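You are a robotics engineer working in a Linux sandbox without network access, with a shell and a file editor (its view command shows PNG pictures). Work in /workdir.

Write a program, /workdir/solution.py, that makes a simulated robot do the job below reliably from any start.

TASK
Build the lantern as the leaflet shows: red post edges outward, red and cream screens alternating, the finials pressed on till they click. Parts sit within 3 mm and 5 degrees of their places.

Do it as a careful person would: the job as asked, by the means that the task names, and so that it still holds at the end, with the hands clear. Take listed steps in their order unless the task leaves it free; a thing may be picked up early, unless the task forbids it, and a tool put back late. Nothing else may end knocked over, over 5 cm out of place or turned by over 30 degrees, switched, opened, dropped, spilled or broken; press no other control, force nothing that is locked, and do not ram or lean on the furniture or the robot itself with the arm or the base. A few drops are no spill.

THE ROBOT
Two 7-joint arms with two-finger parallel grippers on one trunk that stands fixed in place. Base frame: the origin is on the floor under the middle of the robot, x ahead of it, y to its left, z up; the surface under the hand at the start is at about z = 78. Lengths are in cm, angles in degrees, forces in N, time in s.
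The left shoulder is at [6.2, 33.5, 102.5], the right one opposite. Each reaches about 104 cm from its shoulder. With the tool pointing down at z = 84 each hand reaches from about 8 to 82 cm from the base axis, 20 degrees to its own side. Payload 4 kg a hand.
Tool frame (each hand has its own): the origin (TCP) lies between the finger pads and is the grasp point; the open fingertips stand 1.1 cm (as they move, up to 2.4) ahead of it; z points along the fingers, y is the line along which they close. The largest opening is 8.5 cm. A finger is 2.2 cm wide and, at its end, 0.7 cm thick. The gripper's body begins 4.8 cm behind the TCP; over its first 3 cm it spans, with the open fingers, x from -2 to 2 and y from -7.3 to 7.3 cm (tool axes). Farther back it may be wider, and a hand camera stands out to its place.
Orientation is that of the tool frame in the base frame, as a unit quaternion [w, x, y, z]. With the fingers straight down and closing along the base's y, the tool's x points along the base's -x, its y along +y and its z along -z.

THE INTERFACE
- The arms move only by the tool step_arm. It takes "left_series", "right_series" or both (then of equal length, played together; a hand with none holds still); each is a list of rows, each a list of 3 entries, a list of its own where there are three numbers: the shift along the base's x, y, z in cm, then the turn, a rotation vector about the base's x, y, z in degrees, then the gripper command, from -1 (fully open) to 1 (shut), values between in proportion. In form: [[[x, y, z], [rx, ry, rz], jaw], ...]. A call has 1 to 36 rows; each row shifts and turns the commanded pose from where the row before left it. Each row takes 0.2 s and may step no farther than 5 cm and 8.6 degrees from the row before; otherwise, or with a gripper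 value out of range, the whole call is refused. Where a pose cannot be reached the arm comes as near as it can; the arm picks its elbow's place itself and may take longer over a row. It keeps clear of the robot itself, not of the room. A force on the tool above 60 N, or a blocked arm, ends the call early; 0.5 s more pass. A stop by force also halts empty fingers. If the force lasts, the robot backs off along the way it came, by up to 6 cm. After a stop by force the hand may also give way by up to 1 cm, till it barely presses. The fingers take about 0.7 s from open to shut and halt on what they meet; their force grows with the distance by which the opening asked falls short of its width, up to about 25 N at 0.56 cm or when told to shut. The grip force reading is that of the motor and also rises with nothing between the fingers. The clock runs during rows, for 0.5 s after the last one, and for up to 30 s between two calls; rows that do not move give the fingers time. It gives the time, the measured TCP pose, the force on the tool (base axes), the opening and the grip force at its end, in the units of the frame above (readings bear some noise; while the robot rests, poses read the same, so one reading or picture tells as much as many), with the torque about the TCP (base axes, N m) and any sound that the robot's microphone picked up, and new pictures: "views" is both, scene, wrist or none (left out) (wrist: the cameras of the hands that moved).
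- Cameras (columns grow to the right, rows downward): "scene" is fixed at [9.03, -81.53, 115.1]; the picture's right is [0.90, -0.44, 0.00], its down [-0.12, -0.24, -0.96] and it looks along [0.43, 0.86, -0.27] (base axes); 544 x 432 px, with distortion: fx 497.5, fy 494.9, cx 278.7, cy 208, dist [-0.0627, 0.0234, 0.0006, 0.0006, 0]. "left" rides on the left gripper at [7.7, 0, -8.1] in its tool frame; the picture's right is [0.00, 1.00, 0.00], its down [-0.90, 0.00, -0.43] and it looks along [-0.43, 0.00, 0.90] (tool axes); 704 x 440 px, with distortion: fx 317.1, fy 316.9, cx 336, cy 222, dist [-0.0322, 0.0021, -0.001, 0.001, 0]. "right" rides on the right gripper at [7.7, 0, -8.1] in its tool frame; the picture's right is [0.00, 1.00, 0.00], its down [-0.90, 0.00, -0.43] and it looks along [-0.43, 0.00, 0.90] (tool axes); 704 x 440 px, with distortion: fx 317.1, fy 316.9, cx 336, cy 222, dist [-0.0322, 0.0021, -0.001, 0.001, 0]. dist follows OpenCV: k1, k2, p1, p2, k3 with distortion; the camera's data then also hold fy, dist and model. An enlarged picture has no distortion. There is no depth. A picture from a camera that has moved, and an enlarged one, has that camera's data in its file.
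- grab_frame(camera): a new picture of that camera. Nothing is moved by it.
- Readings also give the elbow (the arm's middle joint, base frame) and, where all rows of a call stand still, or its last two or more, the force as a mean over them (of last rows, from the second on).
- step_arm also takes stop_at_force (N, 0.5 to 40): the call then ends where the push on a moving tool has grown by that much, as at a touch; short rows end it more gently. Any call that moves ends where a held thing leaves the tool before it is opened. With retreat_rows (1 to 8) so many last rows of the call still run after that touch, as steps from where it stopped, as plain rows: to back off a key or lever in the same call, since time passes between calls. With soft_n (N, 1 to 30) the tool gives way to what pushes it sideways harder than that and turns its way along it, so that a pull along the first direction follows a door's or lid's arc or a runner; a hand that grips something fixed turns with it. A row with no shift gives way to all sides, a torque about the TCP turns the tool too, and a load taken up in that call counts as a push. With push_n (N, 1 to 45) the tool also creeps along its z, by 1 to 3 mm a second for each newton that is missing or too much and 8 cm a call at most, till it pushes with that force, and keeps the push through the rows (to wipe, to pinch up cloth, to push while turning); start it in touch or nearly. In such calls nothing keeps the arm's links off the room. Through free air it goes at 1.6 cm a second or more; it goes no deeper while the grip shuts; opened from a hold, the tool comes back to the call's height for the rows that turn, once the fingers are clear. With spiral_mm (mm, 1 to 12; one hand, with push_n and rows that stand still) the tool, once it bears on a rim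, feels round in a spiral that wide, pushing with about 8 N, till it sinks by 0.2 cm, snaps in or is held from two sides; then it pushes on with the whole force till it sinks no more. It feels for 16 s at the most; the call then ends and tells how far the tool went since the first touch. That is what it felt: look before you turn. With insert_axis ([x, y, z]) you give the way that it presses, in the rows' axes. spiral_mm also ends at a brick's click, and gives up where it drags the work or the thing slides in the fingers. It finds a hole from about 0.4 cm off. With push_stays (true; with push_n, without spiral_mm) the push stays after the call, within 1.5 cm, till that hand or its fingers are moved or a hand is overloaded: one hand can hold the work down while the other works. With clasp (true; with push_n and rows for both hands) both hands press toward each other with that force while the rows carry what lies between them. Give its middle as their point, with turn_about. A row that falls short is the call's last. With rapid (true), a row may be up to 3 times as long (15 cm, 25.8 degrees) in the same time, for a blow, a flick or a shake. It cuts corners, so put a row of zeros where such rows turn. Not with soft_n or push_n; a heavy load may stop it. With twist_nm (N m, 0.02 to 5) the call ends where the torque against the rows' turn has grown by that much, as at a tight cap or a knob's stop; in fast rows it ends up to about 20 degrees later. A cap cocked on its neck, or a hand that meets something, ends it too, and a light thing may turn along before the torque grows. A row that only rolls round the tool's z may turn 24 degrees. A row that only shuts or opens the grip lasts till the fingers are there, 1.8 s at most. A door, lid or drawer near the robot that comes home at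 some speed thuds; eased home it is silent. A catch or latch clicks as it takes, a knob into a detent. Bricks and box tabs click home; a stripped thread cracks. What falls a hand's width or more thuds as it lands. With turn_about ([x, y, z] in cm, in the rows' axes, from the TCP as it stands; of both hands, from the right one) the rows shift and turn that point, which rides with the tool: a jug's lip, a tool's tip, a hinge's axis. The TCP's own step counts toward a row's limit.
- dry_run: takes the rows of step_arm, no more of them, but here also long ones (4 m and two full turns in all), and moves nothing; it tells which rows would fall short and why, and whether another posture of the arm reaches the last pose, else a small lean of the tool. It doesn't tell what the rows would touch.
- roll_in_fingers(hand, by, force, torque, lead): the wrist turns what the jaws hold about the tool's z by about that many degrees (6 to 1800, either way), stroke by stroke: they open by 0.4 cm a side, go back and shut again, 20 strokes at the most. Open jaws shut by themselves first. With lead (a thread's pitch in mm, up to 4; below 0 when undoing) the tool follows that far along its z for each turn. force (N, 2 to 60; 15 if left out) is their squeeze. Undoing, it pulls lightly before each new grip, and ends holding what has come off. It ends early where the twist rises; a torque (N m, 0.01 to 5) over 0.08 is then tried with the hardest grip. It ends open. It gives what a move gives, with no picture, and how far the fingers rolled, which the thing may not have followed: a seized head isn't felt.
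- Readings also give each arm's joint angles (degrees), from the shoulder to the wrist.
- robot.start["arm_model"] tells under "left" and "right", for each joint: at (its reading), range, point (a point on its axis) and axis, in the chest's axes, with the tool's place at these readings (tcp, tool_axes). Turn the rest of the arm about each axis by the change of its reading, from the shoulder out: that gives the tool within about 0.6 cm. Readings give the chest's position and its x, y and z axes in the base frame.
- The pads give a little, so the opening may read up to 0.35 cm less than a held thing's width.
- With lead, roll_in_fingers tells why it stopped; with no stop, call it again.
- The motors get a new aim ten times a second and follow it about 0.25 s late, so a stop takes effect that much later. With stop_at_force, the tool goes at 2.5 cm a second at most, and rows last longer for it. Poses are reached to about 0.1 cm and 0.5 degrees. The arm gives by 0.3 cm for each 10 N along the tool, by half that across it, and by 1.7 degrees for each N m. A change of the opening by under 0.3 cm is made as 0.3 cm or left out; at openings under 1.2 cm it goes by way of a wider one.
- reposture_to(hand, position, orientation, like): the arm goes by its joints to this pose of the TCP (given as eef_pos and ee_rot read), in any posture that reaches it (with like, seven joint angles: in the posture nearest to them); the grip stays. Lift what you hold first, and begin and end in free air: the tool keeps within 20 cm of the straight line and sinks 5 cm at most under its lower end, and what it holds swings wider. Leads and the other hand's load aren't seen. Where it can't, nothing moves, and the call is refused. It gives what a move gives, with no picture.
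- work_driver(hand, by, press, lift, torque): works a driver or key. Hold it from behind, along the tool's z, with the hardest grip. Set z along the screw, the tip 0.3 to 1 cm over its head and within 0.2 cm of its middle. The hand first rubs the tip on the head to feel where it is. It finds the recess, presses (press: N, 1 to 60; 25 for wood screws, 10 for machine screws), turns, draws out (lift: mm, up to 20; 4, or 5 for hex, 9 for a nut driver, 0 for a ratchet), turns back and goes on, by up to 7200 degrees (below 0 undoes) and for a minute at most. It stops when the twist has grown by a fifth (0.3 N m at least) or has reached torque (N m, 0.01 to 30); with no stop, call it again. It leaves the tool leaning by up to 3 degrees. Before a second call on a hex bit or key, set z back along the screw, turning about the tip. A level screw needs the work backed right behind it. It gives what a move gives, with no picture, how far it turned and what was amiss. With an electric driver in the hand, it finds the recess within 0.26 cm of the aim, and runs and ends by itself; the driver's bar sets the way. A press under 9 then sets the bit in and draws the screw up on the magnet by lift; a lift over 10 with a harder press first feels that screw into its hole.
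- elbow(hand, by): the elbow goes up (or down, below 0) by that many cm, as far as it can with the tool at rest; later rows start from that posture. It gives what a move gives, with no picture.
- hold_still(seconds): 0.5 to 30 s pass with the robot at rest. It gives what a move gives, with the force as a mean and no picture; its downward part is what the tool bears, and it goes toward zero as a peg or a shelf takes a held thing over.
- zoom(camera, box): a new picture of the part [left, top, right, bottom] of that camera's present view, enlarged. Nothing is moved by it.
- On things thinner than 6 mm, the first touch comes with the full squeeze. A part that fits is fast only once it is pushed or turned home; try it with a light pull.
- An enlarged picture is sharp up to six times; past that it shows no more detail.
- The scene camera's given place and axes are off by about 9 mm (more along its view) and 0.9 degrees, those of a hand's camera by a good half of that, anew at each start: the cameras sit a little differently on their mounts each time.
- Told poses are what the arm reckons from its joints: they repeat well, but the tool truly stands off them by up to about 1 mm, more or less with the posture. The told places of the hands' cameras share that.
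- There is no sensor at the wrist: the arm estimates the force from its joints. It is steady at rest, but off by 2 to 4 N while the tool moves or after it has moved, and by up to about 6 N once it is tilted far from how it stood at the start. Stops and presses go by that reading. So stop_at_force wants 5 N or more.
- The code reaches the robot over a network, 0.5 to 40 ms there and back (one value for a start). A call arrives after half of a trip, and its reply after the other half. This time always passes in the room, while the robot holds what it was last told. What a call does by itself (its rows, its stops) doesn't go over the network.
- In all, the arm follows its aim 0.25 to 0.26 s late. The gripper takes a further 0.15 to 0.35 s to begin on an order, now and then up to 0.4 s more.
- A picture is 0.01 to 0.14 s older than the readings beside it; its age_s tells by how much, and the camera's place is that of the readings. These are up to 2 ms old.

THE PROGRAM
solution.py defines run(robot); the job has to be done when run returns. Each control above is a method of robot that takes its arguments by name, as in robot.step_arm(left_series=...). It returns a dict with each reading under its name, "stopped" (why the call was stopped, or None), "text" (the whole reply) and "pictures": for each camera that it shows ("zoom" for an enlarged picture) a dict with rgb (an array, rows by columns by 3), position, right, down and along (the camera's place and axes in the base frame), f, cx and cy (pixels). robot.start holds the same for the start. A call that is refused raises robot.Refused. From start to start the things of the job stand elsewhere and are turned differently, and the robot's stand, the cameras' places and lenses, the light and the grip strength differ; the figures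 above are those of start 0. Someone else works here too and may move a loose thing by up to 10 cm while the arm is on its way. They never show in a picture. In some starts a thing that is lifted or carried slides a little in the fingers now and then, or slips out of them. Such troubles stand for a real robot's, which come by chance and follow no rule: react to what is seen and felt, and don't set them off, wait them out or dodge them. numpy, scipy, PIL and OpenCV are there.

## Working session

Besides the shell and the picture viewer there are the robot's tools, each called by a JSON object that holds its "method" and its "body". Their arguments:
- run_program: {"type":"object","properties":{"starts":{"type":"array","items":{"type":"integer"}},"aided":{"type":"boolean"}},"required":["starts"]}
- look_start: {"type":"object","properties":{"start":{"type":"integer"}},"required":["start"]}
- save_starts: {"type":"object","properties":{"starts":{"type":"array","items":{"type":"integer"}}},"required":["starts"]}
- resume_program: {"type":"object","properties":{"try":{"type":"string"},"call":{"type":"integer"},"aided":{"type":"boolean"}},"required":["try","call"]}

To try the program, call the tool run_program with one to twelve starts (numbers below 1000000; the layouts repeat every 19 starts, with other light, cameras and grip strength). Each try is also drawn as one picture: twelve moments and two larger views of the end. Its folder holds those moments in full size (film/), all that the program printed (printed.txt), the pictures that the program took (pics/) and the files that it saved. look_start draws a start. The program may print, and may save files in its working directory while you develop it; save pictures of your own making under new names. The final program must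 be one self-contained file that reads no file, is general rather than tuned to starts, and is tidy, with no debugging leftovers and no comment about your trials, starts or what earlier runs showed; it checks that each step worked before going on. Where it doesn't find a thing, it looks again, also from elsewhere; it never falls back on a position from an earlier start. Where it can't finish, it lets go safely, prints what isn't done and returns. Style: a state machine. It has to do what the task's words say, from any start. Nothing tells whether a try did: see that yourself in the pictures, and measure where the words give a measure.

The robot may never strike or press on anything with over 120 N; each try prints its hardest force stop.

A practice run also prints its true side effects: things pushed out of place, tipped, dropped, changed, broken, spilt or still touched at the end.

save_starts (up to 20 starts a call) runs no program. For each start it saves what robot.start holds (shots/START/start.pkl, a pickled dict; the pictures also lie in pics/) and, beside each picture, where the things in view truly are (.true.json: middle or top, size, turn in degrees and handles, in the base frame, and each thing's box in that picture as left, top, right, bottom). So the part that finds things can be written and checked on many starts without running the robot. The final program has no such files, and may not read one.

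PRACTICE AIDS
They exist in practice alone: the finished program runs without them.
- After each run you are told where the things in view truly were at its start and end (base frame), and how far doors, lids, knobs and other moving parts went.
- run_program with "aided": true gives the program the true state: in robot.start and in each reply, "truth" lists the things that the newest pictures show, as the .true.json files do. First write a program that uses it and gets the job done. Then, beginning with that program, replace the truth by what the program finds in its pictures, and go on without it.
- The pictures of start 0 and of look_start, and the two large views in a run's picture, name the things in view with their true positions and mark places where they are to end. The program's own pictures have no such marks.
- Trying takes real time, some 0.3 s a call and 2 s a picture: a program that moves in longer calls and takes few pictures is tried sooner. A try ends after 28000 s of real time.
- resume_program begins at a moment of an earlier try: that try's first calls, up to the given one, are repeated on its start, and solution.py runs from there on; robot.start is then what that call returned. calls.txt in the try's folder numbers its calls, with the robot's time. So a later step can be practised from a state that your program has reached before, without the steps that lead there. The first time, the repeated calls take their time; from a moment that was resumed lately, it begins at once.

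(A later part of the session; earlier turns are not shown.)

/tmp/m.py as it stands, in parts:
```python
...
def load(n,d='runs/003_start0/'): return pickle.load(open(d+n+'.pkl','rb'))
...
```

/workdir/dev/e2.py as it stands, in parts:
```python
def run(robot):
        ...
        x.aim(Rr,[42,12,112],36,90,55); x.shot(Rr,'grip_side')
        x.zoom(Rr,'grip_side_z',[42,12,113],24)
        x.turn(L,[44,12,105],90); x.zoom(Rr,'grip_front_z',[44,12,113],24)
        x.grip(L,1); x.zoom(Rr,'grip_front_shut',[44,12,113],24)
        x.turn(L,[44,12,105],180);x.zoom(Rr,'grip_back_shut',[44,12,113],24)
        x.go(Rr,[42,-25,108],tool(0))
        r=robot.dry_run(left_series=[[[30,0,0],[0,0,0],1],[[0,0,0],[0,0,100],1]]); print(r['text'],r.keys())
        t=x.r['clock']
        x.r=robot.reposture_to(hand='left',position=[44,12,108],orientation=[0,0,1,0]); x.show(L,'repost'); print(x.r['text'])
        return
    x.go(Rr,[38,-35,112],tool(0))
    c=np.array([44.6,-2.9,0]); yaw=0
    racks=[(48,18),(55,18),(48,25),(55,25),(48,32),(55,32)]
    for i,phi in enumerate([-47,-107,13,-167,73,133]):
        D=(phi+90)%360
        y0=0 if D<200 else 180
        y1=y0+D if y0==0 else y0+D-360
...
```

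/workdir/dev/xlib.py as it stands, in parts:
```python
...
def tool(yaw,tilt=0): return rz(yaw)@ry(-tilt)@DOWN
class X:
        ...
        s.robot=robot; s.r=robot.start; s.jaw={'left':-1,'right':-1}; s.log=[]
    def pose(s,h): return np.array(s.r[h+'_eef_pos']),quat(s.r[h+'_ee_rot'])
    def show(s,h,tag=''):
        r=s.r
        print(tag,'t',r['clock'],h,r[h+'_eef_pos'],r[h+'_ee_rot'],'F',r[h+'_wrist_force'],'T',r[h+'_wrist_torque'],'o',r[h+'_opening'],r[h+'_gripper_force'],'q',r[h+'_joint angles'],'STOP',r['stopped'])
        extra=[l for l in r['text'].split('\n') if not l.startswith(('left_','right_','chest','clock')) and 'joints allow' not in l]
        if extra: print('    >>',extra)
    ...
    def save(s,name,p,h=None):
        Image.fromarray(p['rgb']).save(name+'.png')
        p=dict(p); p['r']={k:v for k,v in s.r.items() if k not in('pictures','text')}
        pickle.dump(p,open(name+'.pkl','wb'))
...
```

View /tmp/a.png

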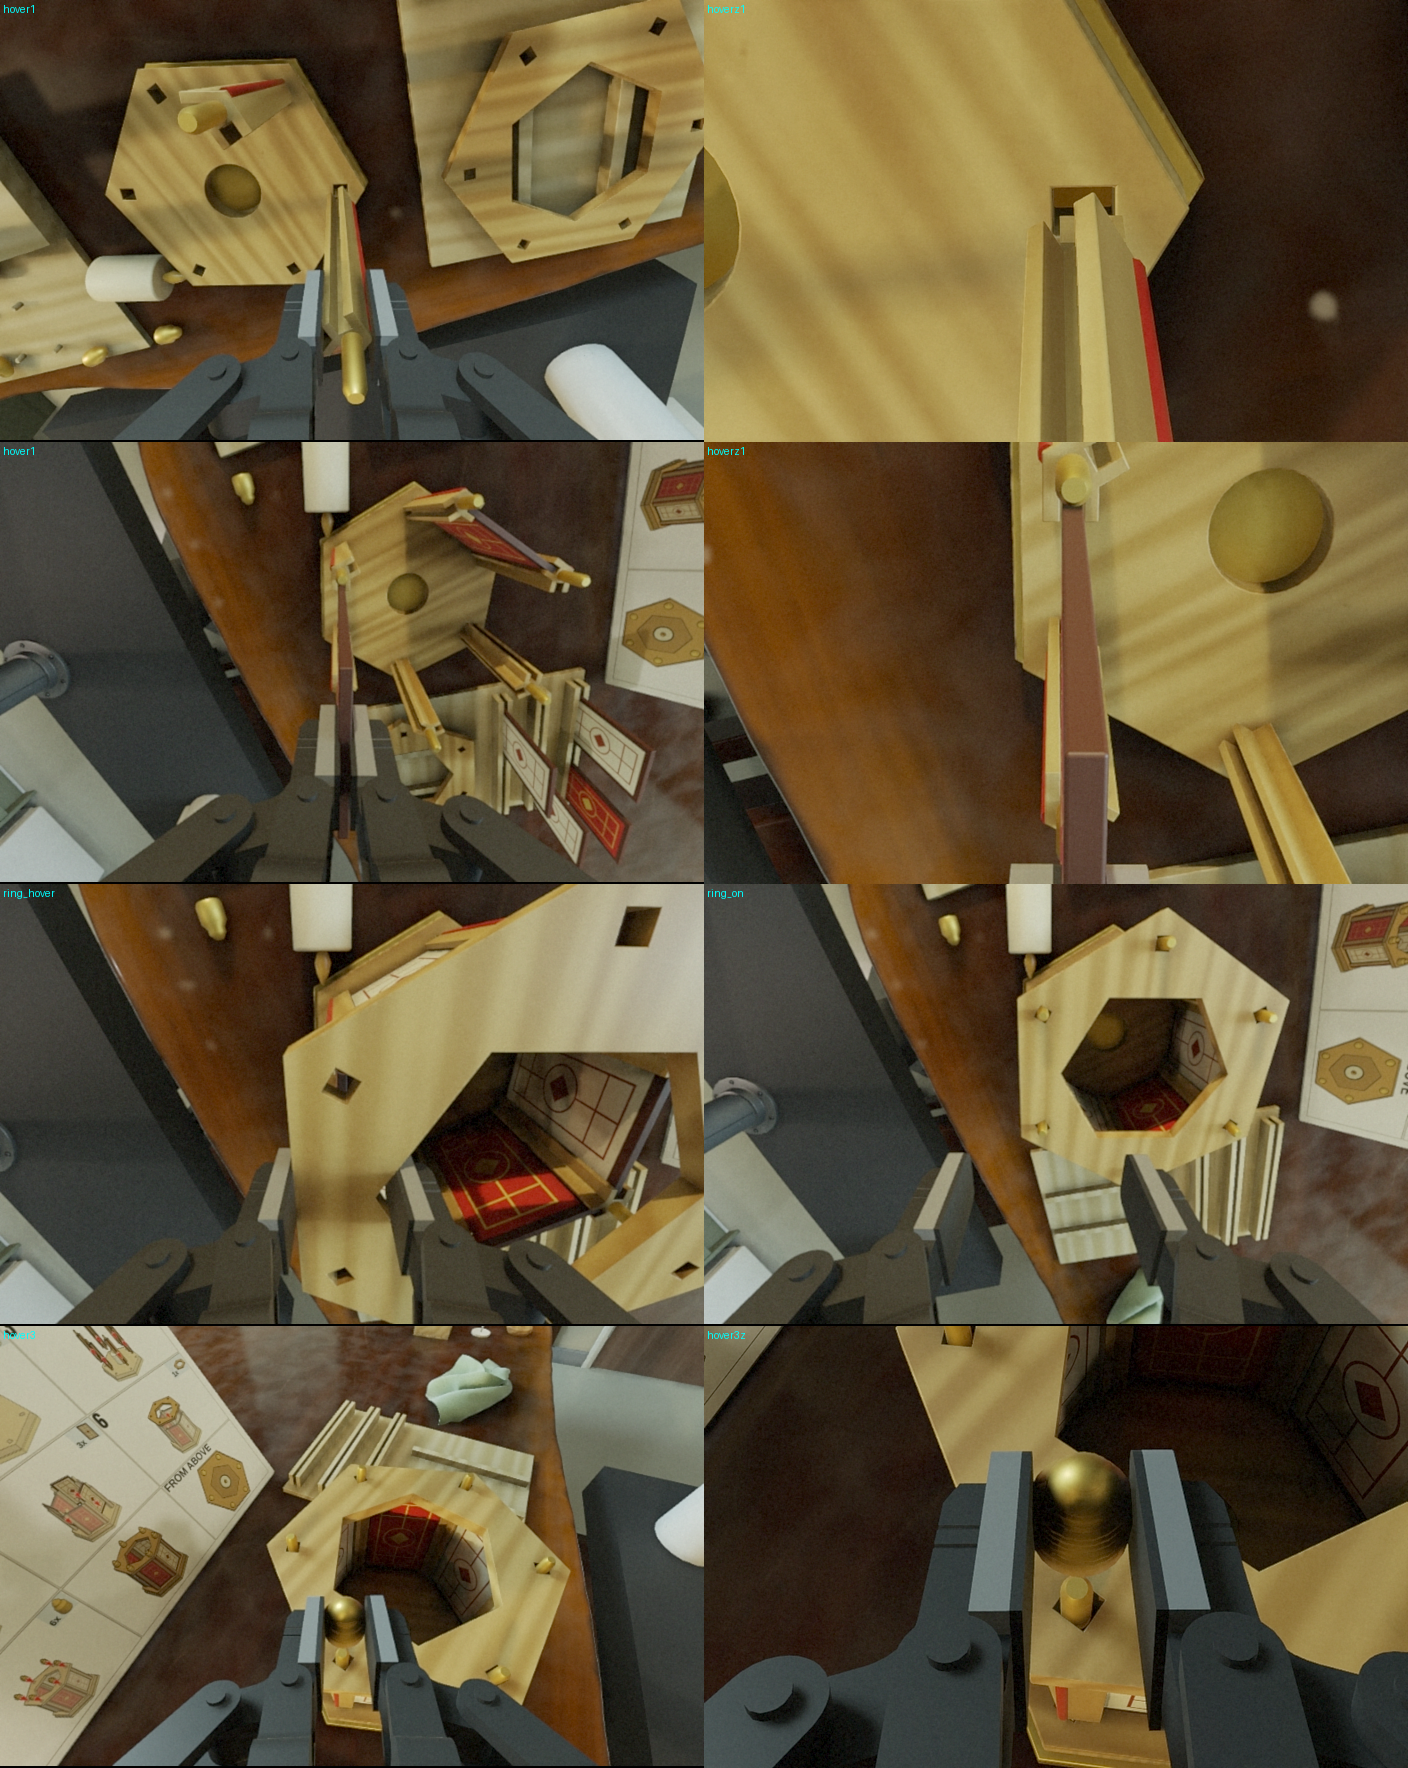

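```bash
mkdir -p /workdir/src && cd /workdir && cat > src/a_geometry.py <<'EOF'
"""Builds the six-sided lantern in the leaflet's order.

Candle, posts, red screens, cream screens, top ring, finials.  Things are found by fitting
their outlines to the pictures of the hand cameras, whose mounts are measured first.  Every
part is looked at before it is taken, in the fingers before it is set in, and again after.
Lengths are in cm, angles in degrees, forces in N.
"""
import itertools
import math

import cv2
import numpy as np
from scipy import ndimage
from scipy.spatial.transform import Rotation

# ------------------------------------------------------------------------------ geometry

UP = np.array([0.0, 0.0, 1.0])
TOOL_DOWN = np.diag([-1.0, 1.0, -1.0])


def vec(*values):
    return np.array(values, float)


def norm(v):
    return np.linalg.norm(v, axis=-1)


def unit(v):
    return v / np.maximum(norm(v), 1e-12)[..., None]


def wrap(angle, period=360.0):
    return (angle + period / 2) % period - period / 2


def heading(angle):
    return vec(math.cos(math.radians(angle)), math.sin(math.radians(angle)), 0)


def azimuth(v):
    return math.degrees(math.atan2(v[1], v[0]))


def angle_between(a, b):
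    return math.degrees(math.acos(np.clip(unit(a) @ unit(b), -1, 1)))


def turn(rotvec):
    """The matrix of a rotation vector."""
    return cv2.Rodrigues(np.radians(np.asarray(rotvec, float)))[0]


def rotvec_of(matrix):
    return np.degrees(Rotation.from_matrix(matrix).as_rotvec())


def swing(a, b):
    """The shortest rotation that takes direction a to direction b."""
    return turn(unit(np.cross(a, b)) * angle_between(a, b))


def tool_axes(yaw, tilt=0.0):
    """Fingers down, closing across the heading yaw, then tipped toward that heading."""
    return turn([0, 0, yaw]) @ turn([0, -tilt, 0]) @ TOOL_DOWN


class Pose:
    """A frame: its origin p and its axes, the columns of R."""

    def __init__(self, p=(0, 0, 0), R=None):
        self.p = np.array(p, float)
        self.R = np.eye(3) if R is None else R

    @staticmethod
    def flat(p, yaw=0.0):
        return Pose(p, turn([0, 0, yaw]))

    @staticmethod
    def lying(p, direction):
        """A frame whose z lies level along the heading and whose x points up."""
        z = heading(direction)
        return Pose(p, np.column_stack([UP, np.cross(z, UP), z]))

    def __matmul__(self, other):
        if isinstance(other, Pose):
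            return Pose(self.p + self.R @ other.p, self.R @ other.R)
        return np.asarray(other, float) @ self.R.T + self.p

    def inv(self):
        return Pose(-self.p @ self.R, self.R.T)

    def shifted(self, shift):
        return Pose(self.p + shift, self.R)

    def raised(self, height):
        return self.shifted(height * UP)

    def turned(self, rotation, about):
        return Pose(about + rotation @ (self.p - about), rotation @ self.R)

    def nudged(self, step, pivot=np.zeros(3)):
        """Moved by a shift and a turn about the pivot, all in its own axes."""
        return self @ Pose(step[:3]) @ Pose().turned(turn(step[3:]), pivot)

    @property
    def yaw(self):
        return azimuth(self.R[:, 0])

    @property
    def axis(self):
        return self.R[:, 2]

    @property
    def lean(self):
        return angle_between(self.axis, UP)


def polygon(radius, sides=6, phase=0.0):
    return np.array([radius * heading(phase + 360 * k / sides)[:2] for k in range(sides)])


def rectangle(x0, x1, y0, y1):
    return np.array([[x0, y0], [x1, y0], [x1, y1], [x0, y1]], float)


def placed(corners, yaw, shift=(0, 0)):
    """A flat outline, shifted and then turned about the origin."""
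    return (corners + shift) @ turn([0, 0, yaw])[:2, :2].T


class Prism:
    """A convex outline (anticlockwise) between two heights, kept as its bounding planes."""

    def __init__(self, corners, low, high):
        along = unit(np.roll(corners, -1, 0) - corners)
        sides = np.column_stack([along[:, 1], -along[:, 0], 0 * along[:, 0]])
        self.normals = np.vstack([sides, UP, -UP])
        self.offsets = np.r_[(sides[:, :2] * corners).sum(1), high, -low]
        self.corners = np.array([[x, y, z] for z in (low, high) for x, y in corners])

    def distance(self, points):
        """Never more than the true distance; below zero inside."""
        beyond = points @ self.normals.T - self.offsets
        side, level = beyond[..., :-2].max(-1), beyond[..., -2:].max(-1)
        return np.where((side > 0) & (level > 0), np.hypot(side, level), np.maximum(side, level))

    def hides(self, points, eye, grow):
        """Which sight lines from the points to the eye pass through it."""
        start = points @ self.normals.T - self.offsets - grow
        rate = (self.normals @ eye - self.offsets - grow) - start
        crossing = -start / np.where(np.abs(rate) < 1e-9, 1e-9, rate)
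        enter = np.where(rate < 0, crossing, 0).max(1)
        leave = np.where(rate >= 0, crossing, 1).min(1)
        return np.maximum(enter, 0) < np.minimum(leave, 1)


class Shape:
    """What a thing shows (edges and turned surfaces about z) and what it fills (prisms)."""

    def __init__(self):
        self.edges, self.profiles, self.prisms = [], [], []

    def loop(self, corners, z):
        points = np.column_stack([corners, np.full(len(corners), float(z))])
        self.edges += list(zip(points, np.roll(points, -1, 0)))
        return self

    def uprights(self, corners, low, high):
        self.edges += [(vec(x, y, low), vec(x, y, high)) for x, y in corners]
        return self

    def solid(self, corners, low, high):
        self.prisms.append(Prism(corners, low, high))
        return self

    def block(self, corners, low, high):
        self.loop(corners, low).loop(corners, high).uprights(corners, low, high)
        return self.solid(corners, low, high)

    def turned(self, profile):
        """A surface about z, given as (height, radius) pairs from below."""
        self.profiles.append(np.array(profile, float))
        return self

    @property
    def corners(self):
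        return np.vstack([prism.corners for prism in self.prisms])

    def outline(self, eye, step):
        """Points on its edges and contours as seen from the eye, with their directions."""
        points, tangents = [], []
        for a, b in self.edges:
            count = max(1, round(norm(b - a) / step))
            points.append(a + np.outer((np.arange(count) + 0.5) / count, b - a))
            tangents.append(np.tile(unit(b - a), (count, 1)))
        for profile in self.profiles:
            contour = turned_contour(profile, eye, step)
            points.append(contour[0])
            tangents.append(contour[1])
        return np.vstack(points), np.vstack(tangents)


def turned_contour(profile, eye, step):
    """The silhouette of a surface about z: the rim of the union of its cones, as seen."""
    forward = unit(vec(0, 0, profile[:, 0].mean()) - eye)
    right = unit(np.cross(forward, vec(0.31, 0.53, 0.79)))
    screen = np.column_stack([right, np.cross(forward, right)])
    circle = polygon(1.0, 48)
    rings = [np.column_stack([radius * circle, np.full(48, z)]) for z, radius in profile]
    points, tangents, hulls = [], [], []

    def flatten(world):
        return (world - eye) @ screen / ((world - eye) @ forward)[:, None]

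    for lower, upper in zip(rings, rings[1:]):
        both = np.vstack([lower, upper])
        order = cv2.convexHull(np.float32(1000 * flatten(both)), returnPoints=False)[:, 0]
        rim = both[order]
        lengths = norm(np.roll(rim, -1, 0) - rim)
        marks = np.arange(step / 2, lengths.sum(), step)
        index = np.searchsorted(np.cumsum(lengths), marks)
        along = unit(np.roll(rim, -1, 0) - rim)[index]
        points.append(rim[index] + along * (marks - (np.cumsum(lengths) - lengths)[index])[:, None])
        tangents.append(along)
        hulls.append(flatten(rim))
    owner = np.concatenate([np.full(len(part), k) for k, part in enumerate(points)])
    points, tangents = np.vstack(points), np.vstack(tangents)
    seen, flat = np.ones(len(points), bool), flatten(points)
    for k, hull in enumerate(hulls):
        along = unit(np.roll(hull, -1, 0) - hull)
        outward = np.column_stack([along[:, 1], -along[:, 0]])
        depth = (flat @ outward.T - (outward * hull).sum(1)).max(1) * norm(eye)
        seen &= (owner == k) | (depth > -0.004)
    return points[seen], tangents[seen]


class Thing:
    """A shape at a pose."""

    def __init__(self, shape, pose, colour=None):
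        self.shape, self.pose, self.colour = shape, pose, colour

    def at(self, pose):
        return Thing(self.shape, pose, self.colour)

    def distance(self, points):
        local = self.pose.inv() @ points
        return np.min([prism.distance(local) for prism in self.shape.prisms], axis=0)

    def hides(self, points, eye, grow):
        frame = self.pose.inv()
        local, eye = frame @ points, frame @ eye
        return np.any([prism.hides(local, eye, grow) for prism in self.shape.prisms], axis=0)

    @property
    def corners(self):
        return self.pose @ self.shape.corners

    @property
    def middle(self):
        corners = self.shape.corners
        return self.pose @ ((corners.min(0) + corners.max(0)) / 2)


EOF
cat > src/b_shapes.py <<'EOF'
# --------------------------------------------------------------------- the kit and the hand

TABLE_Z = 78.0
BOARD = 0.8                 # thickness of the trays
RACK_TOP = 2.5              # the posts' block, over the table
BASE_HEIGHT = 2.7
WELL_DEPTH = 1.5
SOCKET_RADIUS = 8.0         # the circle of the posts
BAY_RADIUS = SOCKET_RADIUS * math.cos(math.radians(30))
POST_BODY, TENON, PIN = 12.0, 1.5, 2.0
SCREEN_WIDTH, SCREEN_THICK, SCREEN_HEIGHT = 7.0, 0.4, 11.8
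RING_THICK, RING_REST = 1.0, 2.0
CANDLE_RADIUS, CANDLE_BODY, CANDLE_HEIGHT = 2.0, 5.5, 8.1
FINIAL_RADIUS, FINIAL_HEIGHT = 0.9, 2.47

RACK_PLACES = [(x, y) for x in (-3.5, 3.5) for y in (-7, 0, 7)]
PEG_PLACES = [(x, y) for x in (-17.5, -11.5) for y in (-1.5, 3.5, 8.5)]
SLOT_PLACES = [(x, y) for x in (12.5, 17.0, 21.5) for y in (-5.2, 5.2)]
POST_BOARD = rectangle(-20.5, 6.5, -11, 11)
SCREEN_BOARD = rectangle(-10, 24, -11, 11)


def make_base():
    """Origin in the middle of its top, x toward a socket."""
    shape = Shape().loop(polygon(9.7), 0).solid(polygon(9.7), -BASE_HEIGHT, 0)
    shape.solid(polygon(10.2), -BASE_HEIGHT, -1.8).loop(polygon(2.12, 24), 0)
    for k in range(6):
        shape.loop(placed(rectangle(-0.55, 0.55, -0.45, 0.45), 60 * k, (SOCKET_RADIUS, 0)), 0)
    return shape


def make_ring():
    """Origin in the middle of its underside, x toward a hole."""
    outer, inner = polygon(9.8), polygon(5.73, 6, 30)
    shape = Shape().loop(outer, RING_THICK).loop(inner, RING_THICK)
    for k in range(6):
        shape.loop(placed(rectangle(-0.45, 0.45, -0.45, 0.45), 60 * k, (SOCKET_RADIUS, 0)), RING_THICK)
        piece = np.array([inner[5], 8.487 * heading(-30)[:2], outer[0], 8.487 * heading(30)[:2], inner[0]])
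        shape.solid(placed(piece, 60 * k), 0, RING_THICK)
    return shape


def make_post():
    """Origin at its shoulder, x toward the red edge, z toward the pin."""
    half = np.array([[0.76, 0.17], [0.007, 1.188], [-0.283, 1.02], [0.007, 0.518],
                     [-0.452, 0.253], [-0.742, 0.755], [-0.98, 0.618]])
    section = np.vstack([half, [[-0.624, 0]], half[::-1] * [1, -1]])
    hull = np.vstack([half[[0, 1, 6]], half[[6, 1, 0]] * [1, -1]])
    shape = Shape().loop(section, POST_BODY).loop(section, 0).solid(hull, 0, POST_BODY)
    shape.uprights(section[[0, 1, 2, 5, 6, 8, 9, 12, 13, 14]], 0, POST_BODY)
    shape.turned([(POST_BODY + 0.3, 0.345), (POST_BODY + PIN - 0.25, 0.345), (POST_BODY + PIN, 0.225)])
    shape.solid(polygon(0.34, 8), POST_BODY, POST_BODY + PIN - 0.2)
    return shape.solid(rectangle(-0.5, 0.5, -0.4, 0.4), -TENON, 0)


def make_screen():
    """Origin in the middle of its foot, x square to its faces."""
    plan = rectangle(-SCREEN_THICK / 2, SCREEN_THICK / 2, -SCREEN_WIDTH / 2, SCREEN_WIDTH / 2)
    return Shape().block(plan, 0, SCREEN_HEIGHT)


def make_candle():
    shape = Shape().turned([(0, CANDLE_RADIUS), (CANDLE_BODY, CANDLE_RADIUS)])
    shape.solid(polygon(CANDLE_RADIUS, 12), 0, CANDLE_BODY)
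    return shape.solid(polygon(0.45), CANDLE_BODY, CANDLE_HEIGHT)


def make_finial():
    shape = Shape().turned([(0, 0.78), (0.2, FINIAL_RADIUS), (1.33, FINIAL_RADIUS), (1.72, 0.61),
                            (2.04, 0.6), (FINIAL_HEIGHT, 0.17)])
    return shape.solid(polygon(0.88, 12), 0.1, 1.4).solid(polygon(0.58, 8), 1.4, 2.3)


def make_post_tray():
    """Origin on the table amid the posts, x away from the finials' pegs."""
    shape = Shape().loop(POST_BOARD, BOARD).solid(POST_BOARD, 0, BOARD)
    block = rectangle(-6.5, 6.5, -11, 11)
    shape.loop(block, RACK_TOP).solid(block, 0, RACK_TOP)
    for place in PEG_PLACES:
        shape.solid(polygon(0.3) + place, 0, BOARD + 0.9)
    return shape


def make_screen_tray():
    """Origin on the table under the ring's place, x toward the screens."""
    shape = Shape().loop(SCREEN_BOARD, BOARD).solid(SCREEN_BOARD, 0, BOARD)
    return shape.solid(rectangle(11.3, 22.7, -10, 10), 0, 2.8)


BASE, RING, POST, SCREEN = make_base(), make_ring(), make_post(), make_screen()
CANDLE, FINIAL = make_candle(), make_finial()
POST_TRAY, SCREEN_TRAY = make_post_tray(), make_screen_tray()

OPEN = 8.5


def fingertip(opening):
    """How far the fingertips stand ahead of the TCP."""
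    return math.sqrt(5.715 ** 2 - (opening / 2 - 0.6) ** 2) - 3.295


def fingers_shape(opening):
    """The two fingers as they block the hand camera's view, in the tool frame."""
    shape, tip, inner = Shape(), fingertip(opening), opening / 2
    for sign in (1, -1):
        for half, y0, y1, z0, z1 in ((1.1, inner, inner + 0.65, tip - 3.8, tip),
                                     (0.75, inner, inner + 1.25, tip - 4.2, tip - 0.65),
                                     (1.4, inner, inner + 2.6, tip - 8, tip - 3.6),
                                     (1.95, inner + 1.6, 7.3, -10, tip - 4.2)):
            shape.solid(rectangle(-half, half, *sorted((sign * y0, sign * y1))), z0, z1)
    return shape


EOF
cat > src/c_vision.py <<'EOF'
# -------------------------------------------------------------------------------- vision

class View:
    """A picture of a hand camera, with the hand's pose and the correction of the mount."""

    def __init__(self, picture, tool, opening, mount):
        self.rgb = np.float32(picture["rgb"])
        self.smooth = cv2.GaussianBlur(self.rgb, (0, 0), 0.8)
        self.size = vec(self.rgb.shape[1], self.rgb.shape[0])
        self.focal = vec(picture["f"], picture.get("fy", picture["f"]))
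        self.centre = vec(picture["cx"], picture["cy"])
        self.dist = np.array(picture.get("dist", np.zeros(5)), float)
        left, _, right = np.linalg.svd(np.column_stack([picture[k] for k in ("right", "down", "along")]))
        self.told = Pose(picture["position"], left @ right)
        self.tool = tool
        self.fingers = Thing(fingers_shape(opening), tool)
        self.remount(mount)

    def remount(self, mount):
        self.camera = self.tool @ mount @ self.tool.inv() @ self.told
        self.eye = self.camera.p

    def project(self, points):
        local = self.camera.inv() @ points
        depth = np.maximum(local[..., 2], 0.5)
        x, y = np.clip(local[..., 0] / depth, -2, 2), np.clip(local[..., 1] / depth, -2, 2)
        k1, k2, p1, p2, k3 = self.dist
        r2 = x * x + y * y
        gain = 1 + r2 * (k1 + r2 * (k2 + r2 * k3))
        bent = np.stack([x * gain + 2 * p1 * x * y + p2 * (r2 + 2 * x * x),
                         y * gain + p1 * (r2 + 2 * y * y) + 2 * p2 * x * y], -1)
        return np.where(local[..., 2:] > 0.5, bent * self.focal + self.centre, -1e4)

    def contains(self, pixels, margin=2.0):
        return np.all((pixels > margin) & (pixels < self.size - 1 - margin), axis=-1)

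    def shows(self, points, others=()):
        """Which points are in the picture and not behind the fingers or the other things."""
        seen = self.contains(self.project(points)) & ~self.fingers.hides(points, self.eye, 0.08)
        for other in others:
            seen &= ~other.hides(points, self.eye, -0.03)
        return seen

    def sample(self, pixels, image=None):
        grid = np.float32(pixels).reshape(len(pixels), -1, 2)
        image = self.smooth if image is None else image
        values = cv2.remap(image, grid, None, cv2.INTER_LINEAR, borderMode=cv2.BORDER_REPLICATE)
        return values.reshape(*pixels.shape[:-1], 3)

    def colours(self, points, others=()):
        """The colours at those of the points that it shows."""
        points = points[self.shows(points, others)]
        return self.sample(self.project(points)) if len(points) else np.zeros((0, 3))

    def scale(self, point):
        """Pixels to the cm at that point."""
        return self.focal[0] / norm(point - self.eye)


class Trace:
    """The colour steps across a thing's visible edges in one view."""

    def __init__(self, thing, view, others, reach):
        scale = view.scale(thing.middle)
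        eye = thing.pose.inv() @ view.eye
        size = np.ptp(thing.shape.corners, axis=0).max()
        points, tangents = thing.shape.outline(eye, max(3.0 / scale, min(size / 40, 12 / scale)))
        points, tangents = thing.pose @ points, tangents @ thing.pose.R.T
        seen = view.shows(points, others)
        if not thing.shape.profiles or thing.shape.edges:
            seen &= ~thing.hides(points, view.eye, -0.03)
        points, tangents = points[seen], tangents[seen]
        self.view, self.points, self.scale = view, points, scale
        if not len(points):
            return
        pixels = view.project(points)
        along = unit(view.project(points + 0.01 * tangents) - pixels)
        self.pixels, self.normals = pixels, along[:, ::-1] * [1, -1]
        self.rates = np.stack([((view.project(points + 0.01 * e) - pixels) * self.normals).sum(1)
                               for e in np.eye(3)], 1) / 0.01
        self.half = int(np.clip(reach * scale, 4, 120))
        offsets = np.arange(-self.half - 1, self.half + 2)
        line = pixels[:, None] + offsets[:, None] * self.normals[:, None]
        colours = sum(view.sample(line + shift * along[:, None]) for shift in (-1.2, 0, 1.2)) / 3
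        self.steps = norm(colours[:, 2:] - colours[:, :-2])
        contrast = self.steps / (6 + 0.04 * colours[:, 1:-1].mean(-1))
        self.evidence = contrast ** 2 / (1 + contrast ** 2)
        self.peaks = np.zeros_like(self.steps, bool)
        self.peaks[:, 1:-1] = (self.steps[:, 1:-1] > self.steps[:, :-2]) & (self.steps[:, 1:-1] >= self.steps[:, 2:])

    def jacobian(self, frame, pivot):
        """Pixels across the edges for each cm and degree of motion in that frame."""
        lever = np.cross(self.points - pivot, self.rates)
        return np.hstack([self.rates @ frame, np.radians(lever @ frame)])

    def nearest(self, spread):
        """For each point, the offset of the likeliest edge and the trust in it."""
        offsets = np.arange(-self.half, self.half + 1)
        liking = self.peaks * self.evidence * np.exp(-0.5 * (offsets / spread) ** 2)
        best = np.clip(liking.argmax(1), 1, len(offsets) - 2)
        rows = np.arange(len(best))
        before, at, after = (self.steps[rows, best + k] for k in (-1, 0, 1))
        fine = np.clip(0.5 * (before - after) / np.minimum(before - 2 * at + after, -1e-6), -0.5, 0.5)
        return offsets[best] + fine, self.evidence[rows, best] * self.peaks[rows, best]


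def traces_of(thing, views, others, reach):
    traces = [Trace(thing, view, others, reach) for view in views]
    return [trace for trace in traces if len(trace.points) >= 6]


def agreement(thing, views, others=()):
    """The share of its visible outline along which the pictures show an edge."""
    hits = []
    for trace in traces_of(thing, views, others, 0):
        tolerance = max(1.0, 0.04 * trace.scale)
        offsets, trust = trace.nearest(tolerance)
        hits.append(trust * (np.abs(offsets) < 1.3 * tolerance))
    return float(np.concatenate(hits).mean()) if hits else 0.0


def fit(thing, views, slack, others=(), pivot=(0, 0, 0)):
    """Moves a thing onto its edges in the views; slack is how far it may be off, in its own
    axes (three shifts, three turns about the pivot).  Gives the thing and its agreement."""
    slack, pivot = np.maximum(np.array(slack, float), 1e-4), np.array(pivot, float)
    radius = norm(thing.shape.corners - pivot).max()
    reach = slack[:3].max() + radius * math.radians(slack[3:].max())
    start, step = thing.pose, np.zeros(6)
    random = np.random.default_rng(0)
    for share in (1.0, 0.45, 0.2):
        traces = traces_of(thing, views, others, 2.5 * reach * share)
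        tries = random.normal(size=(1500, 6)) * slack * share
        tries[0] = 0
        merit, count = np.zeros(len(tries)), 0
        for trace in traces:
            blur = max(0.7, 0.12 * reach * share * trace.scale)
            ridge = ndimage.maximum_filter1d(trace.evidence * trace.peaks, int(blur) | 1, axis=1)
            ridge = ndimage.gaussian_filter1d(ridge, blur / 2 + 0.4, axis=1)
            some = np.arange(0, len(ridge), 1 + len(ridge) // 250)
            shifts = trace.jacobian(thing.pose.R, thing.pose @ pivot)[some] @ tries.T
            columns = np.clip(np.rint(shifts).astype(int) + trace.half, 0, 2 * trace.half)
            merit += ridge[some[:, None], columns].sum(0)
            count += len(some)
        if not count:
            return thing, 0.0
        merit = merit / count - 0.003 * (((step + tries) / slack) ** 2).sum(1)
        step = step + tries[merit.argmax()]
        thing = thing.at(start.nudged(step, pivot))
    for spread in (0.15, 0.1, 0.06, 0.04, 0.04):
        system, pull = np.diag(slack ** -2.0), -step / slack ** 2
        for trace in traces_of(thing, views, others, 3 * spread):
            offsets, weights = weighted_offsets(trace, spread)
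            jacobian = trace.jacobian(thing.pose.R, thing.pose @ pivot)
            system += jacobian.T @ (weights[:, None] * jacobian)
            pull += jacobian.T @ (weights * offsets)
        step = step + np.linalg.solve(system, pull)
        thing = thing.at(start.nudged(step, pivot))
    return thing, agreement(thing, views, others)


def weighted_offsets(trace, spread):
    """Offsets to the nearest edges, and weights that discount those beyond the spread."""
    spread = max(1.0, spread * trace.scale)
    offsets, trust = trace.nearest(spread)
    noise = max(1.0, 0.04 * trace.scale)
    return offsets, trust / (1 + (offsets / spread) ** 2) ** 2 / noise ** 2 * min(1.0, 40 / len(offsets))


def measure_mount(thing, views, others, mount):
    """Corrects the camera's mount so that views from several sides agree on one flat thing."""
    slack = vec(2, 2, 0.01, 0.02, 0.02, 5, 0.4, 0.4, 0.4, 0.6, 0.6, 0.6)
    start, first, step = thing.pose, mount, np.zeros(12)
    pivot = views[0].tool.inv() @ views[0].told.p
    for spread in (0.8, 0.6, 0.4, 0.3, 0.2, 0.15, 0.1, 0.06, 0.04, 0.04):
        system, pull = np.diag(slack ** -2.0), -step / slack ** 2
        for trace in traces_of(thing, views, others, 3 * spread):
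            offsets, weights = weighted_offsets(trace, spread)
            jacobian = np.hstack([trace.jacobian(thing.pose.R, thing.pose.p),
                                  -trace.jacobian(trace.view.tool.R, trace.view.eye)])
            system += jacobian.T @ (weights[:, None] * jacobian)
            pull += jacobian.T @ (weights * offsets)
        step = step + np.linalg.solve(system, pull)
        thing, mount = thing.at(start.nudged(step[:6])), first.nudged(step[6:], pivot)
        for view in views:
            view.remount(mount)
    return thing, mount


class Plan:
    """A view redrawn from straight above, true for things at one height."""

    def __init__(self, view, height, low, high, cell, others=()):
        self.low, self.cell, self.height = np.array(low, float), cell, height
        x, y = np.meshgrid(np.arange(low[0], high[0], cell), np.arange(low[1], high[1], cell))
        points = np.stack([x, y, np.full_like(x, height)], -1)
        self.valid = view.shows(points.reshape(-1, 3), others).reshape(x.shape)
        blur = max(0.6, 0.4 * cell * view.scale(points.mean((0, 1))))
        self.rgb = view.sample(view.project(points), cv2.GaussianBlur(view.rgb, (0, 0), blur))

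    def point(self, row, column):
        return np.r_[self.low + self.cell * vec(column, row), self.height]

    def match(self, loops, yaws):
        """The best flat pose for outlines that are light on their left, and its score."""
        light = cv2.GaussianBlur(np.log(self.rgb[..., 1] + 12), (0, 0), 0.7)
        slope = np.stack(np.gradient(light)[::-1], -1)
        slope *= (ndimage.binary_erosion(self.valid, iterations=2) / np.hypot(norm(slope), 0.07))[..., None]
        points, normals = [], []
        for corners in loops:
            for a, b in zip(corners, np.roll(corners, -1, 0)):
                count = max(2, round(norm(b - a) / self.cell))
                points.append(a + np.outer((np.arange(count) + 0.5) / count, b - a))
                normals.append(np.tile(unit(b - a)[::-1] * [-1, 1], (count, 1)))
        points, normals = np.vstack(points), np.vstack(normals)
        half = int(norm(points).max() / self.cell) + 2
        best = (-1.0, None)
        for yaw in yaws:
            cells = np.rint(placed(points, yaw) / self.cell).astype(int) + half
            kernel = np.zeros((2 * half + 1, 2 * half + 1, 2))
            np.add.at(kernel, (cells[:, 1], cells[:, 0]), placed(normals, yaw) / len(points))
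            score = sum(cv2.filter2D(np.float64(slope[..., k]), -1, kernel[..., k], borderType=cv2.BORDER_CONSTANT)
                        for k in (0, 1))
            if score.max() > best[0]:
                best = (score.max(), Pose.flat(self.point(*np.unravel_index(score.argmax(), score.shape)), yaw))
        return best[1], best[0]


EOF
cat > dev/vl.py <<'EOF'
# offline helpers
import sys,glob,pickle,json,re,numpy as np
from PIL import Image,ImageDraw
for f in sorted(glob.glob('/workdir/src/[a-y]_*.py')): exec(compile(open(f).read(),f,'exec'))
np.set_printoptions(precision=3,suppress=True,linewidth=170)
def qpose(r,h):
    q=r[h+'_ee_rot']; return Pose(r[h+'_eef_pos'],Rotation.from_quat([q[1],q[2],q[3],q[0]]).as_matrix())
def lv(d,n,h=None,mount=None):
    p=pickle.load(open('/workdir/runs/%s/%s.pkl'%(d,n),'rb')); r=p['r']
    if h is None: h=min(('left','right'),key=lambda k:norm(np.array(r[k+'_eef_pos'])-p['position']))
    v=View(p,qpose(r,h),r[h+'_opening'],mount or Pose()); v.r=r; return v
def draw(v,things,others=(),k=1,crop=None,gamma=.7):
    im=(255*(v.rgb/255)**gamma).astype('uint8'); im=cv2.resize(im,None,fx=k,fy=k,interpolation=cv2.INTER_CUBIC)
    for t in things:
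        tr=Trace(t,v,[o for o in others if o is not t],0)
        if len(tr.points):
            off,trust=tr.nearest(max(1,.04*tr.scale))
            for p,o,w in zip(tr.pixels,off,trust):
                good=abs(o)<1.3*max(1,.04*tr.scale) and w>.4
                cv2.circle(im,tuple(np.rint(((p+.5)*k-.5)*16).astype(int).tolist()),14,(0,255,255) if good else (255,0,255),-1,cv2.LINE_AA,4)
    if crop is not None:
        c,w,h=crop; u=(v.project(np.array(c))*k).astype(int); x0=int(np.clip(u[0]-w//2,0,max(0,im.shape[1]-w))); y0=int(np.clip(u[1]-h//2,0,max(0,im.shape[0]-h))); im=im[y0:y0+h,x0:x0+w]
    return im
def sheet(ims,cols=2,out='/tmp/a.png',labels=None):
    h=max(i.shape[0] for i in ims); w=max(i.shape[1] for i in ims)
    M=np.zeros((h*((len(ims)+cols-1)//cols),w*cols,3),'uint8')
    for i,im in enumerate(ims):
        im=np.ascontiguousarray(im)
        if labels: cv2.putText(im,str(labels[i]),(3,14),0,.45,(0,255,0),1,cv2.LINE_AA)
        M[(i//cols)*h:(i//cols)*h+im.shape[0],(i%cols)*w:(i%cols)*w+im.shape[1]]=im
    Image.fromarray(M).save(out)
def truth(s):
    txt=open('/workdir/truth_all.txt').read().split('START ')[s%19+1]; out=[]
    for l in txt.split('\n')[1:]:
        m=re.match(r'\s*(.*?) (\[.*?\]) (\[.*?\]) (\S+) (\S+)',l)
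        if m: out.append((m[1],np.array(eval(m[2])),float(m[4]),float(m[5])))
    return out
STARTS=[0,1,2,3,4,5,6,7,9,10,11,13]
EOF
cat > /tmp/t1.py <<'EOF'
exec(open('/workdir/dev/vl.py').read())
import time
ims=[]
for s in STARTS:
    d='008_start%d'%s; T=truth(s)
    L=lv(d,'sL','left'); R=lv(d,'sR','right'); t0=time.time()
    lo,hi=(10,-60),(90,55)
    p,sc=Plan(L,78.8,lo,hi,.4).match([POST_BOARD],range(-30,31,2))
    P=np.mean([t[1] for t in T if 'post' in t[0]],0); py=[t[2] for t in T if 'post' in t[0]][0]+90
    tr,q=fit(Thing(POST_TRAY,Pose.flat([*p.p[:2],78],p.yaw)),[L],[.6,.6,.3,.5,.5,2])
    o='%2d tray %.2f %s %.1f q%.2f'%(s,sc,(tr.pose.p-P)[:2],tr.pose.yaw-py,q)
    p,sc=Plan(R,78.8,lo,hi,.4).match([SCREEN_BOARD],range(-30,31,2))
    g=[t for t in T if 'ring' in t[0]][0]
    tr2,q=fit(Thing(SCREEN_TRAY,Pose.flat([*p.p[:2],78],p.yaw)),[R],[.6,.6,.3,.5,.5,2])
    o+=' | stray %.2f %s %.1f q%.2f'%(sc,(tr2.pose.p-g[1])[:2],tr2.pose.yaw-g[2]-90,q)
    loops=[polygon(9.7),polygon(2.12,12)[::-1]]+[placed(rectangle(-.55,.55,-.45,.45),60*k,(8,0))[::-1] for k in range(6)]
    p,sc=Plan(L,80.7,lo,hi,.3).match(loops,range(0,60,3))
    g=[t for t in T if 'base' in t[0]][0]
    b,q=fit(Thing(BASE,p),[L],[.4,.4,.3,.5,.5,2])
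    o+=' | base %.2f %s %.1f q%.2f'%(sc,(b.pose.p-g[1])[:2],wrap(b.pose.yaw-g[2],60),q)
    print(o,'%.1fs'%(time.time()-t0))
    if s in(0,10): ims+=[draw(L,[tr,b]),draw(R,[tr2])]
sheet(ims)
EOF
python3 /tmp/t1.py
```

```text
 0 tray 0.79 [0.231 0.307] 0.5 q0.91 | stray 0.68 [1.585 0.109] 0.2 q0.76 | base 0.92 [0.406 0.484] 1.0 q0.96 0.9s
 1 tray 0.76 [-0.137 -0.111] 0.6 q0.89 | stray 0.66 [ 1.069 -0.525] -0.5 q0.93 | base 0.84 [-0.035  0.136] -0.1 q0.94 0.8s
 2 tray 0.84 [-0.216  0.028] 0.7 q0.89 | stray 0.79 [ 0.518 -0.975] -0.4 q0.87 | base 0.93 [0.104 0.263] 0.5 q0.91 0.8s
 3 tray 0.61 [-0.179 -0.166] 0.2 q0.94 | stray 0.73 [ 0.883 -0.274] 0.7 q0.92 | base 0.79 [-0.037 -0.255] 0.5 q0.88 0.8s
 4 tray 0.67 [-0.071  0.035] -0.2 q0.89 | stray 0.74 [ 0.717 -0.517] 0.5 q0.91 | base 0.90 [-0.301  0.187] -0.4 q0.93 0.8s
 5 tray 0.77 [-0.233 -0.419] 0.0 q0.91 | stray 0.76 [1.042 0.017] -0.4 q0.88 | base 0.90 [-0.266 -0.165] -0.4 q0.92 0.8s
 6 tray 0.86 [-0.551 -0.083] -0.0 q0.93 | stray 0.75 [ 0.807 -0.549] 0.8 q0.75 | base 0.89 [-0.672  0.214] -0.3 q0.89 0.8s
 7 tray 0.87 [-0.422 -0.415] -0.3 q0.94 | stray 0.76 [ 1.01  -0.012] 0.8 q0.91 | base 0.89 [-0.475 -0.045] 0.2 q0.92 0.8s
 9 tray 0.82 [-0.947 -0.34 ] -0.3 q0.87 | stray 0.65 [ 1.572 -0.371] 0.6 q0.94 | base 0.91 [-1.162 -0.091] -0.7 q0.97 0.8s
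10 tray 0.72 [0.571 0.887] -0.2 q0.92 | stray 0.71 [0.513 0.536] 0.1 q0.94 | base 0.43 [0.062 1.322] -0.4 q0.85 0.8s
11 tray 0.78 [-0.386  0.131] 0.2 q0.90 | stray 0.76 [0.625 0.081] 0.4 q0.90 | base 0.91 [-0.243  0.377] 0.1 q0.89 0.8s
13 tray 0.67 [0.113 0.256] -0.1 q0.92 | stray 0.70 [ 0.815 -0.416] -0.3 q0.90 | base 0.77 [0.043 0.378] -0.7 q0.88 0.8s
```

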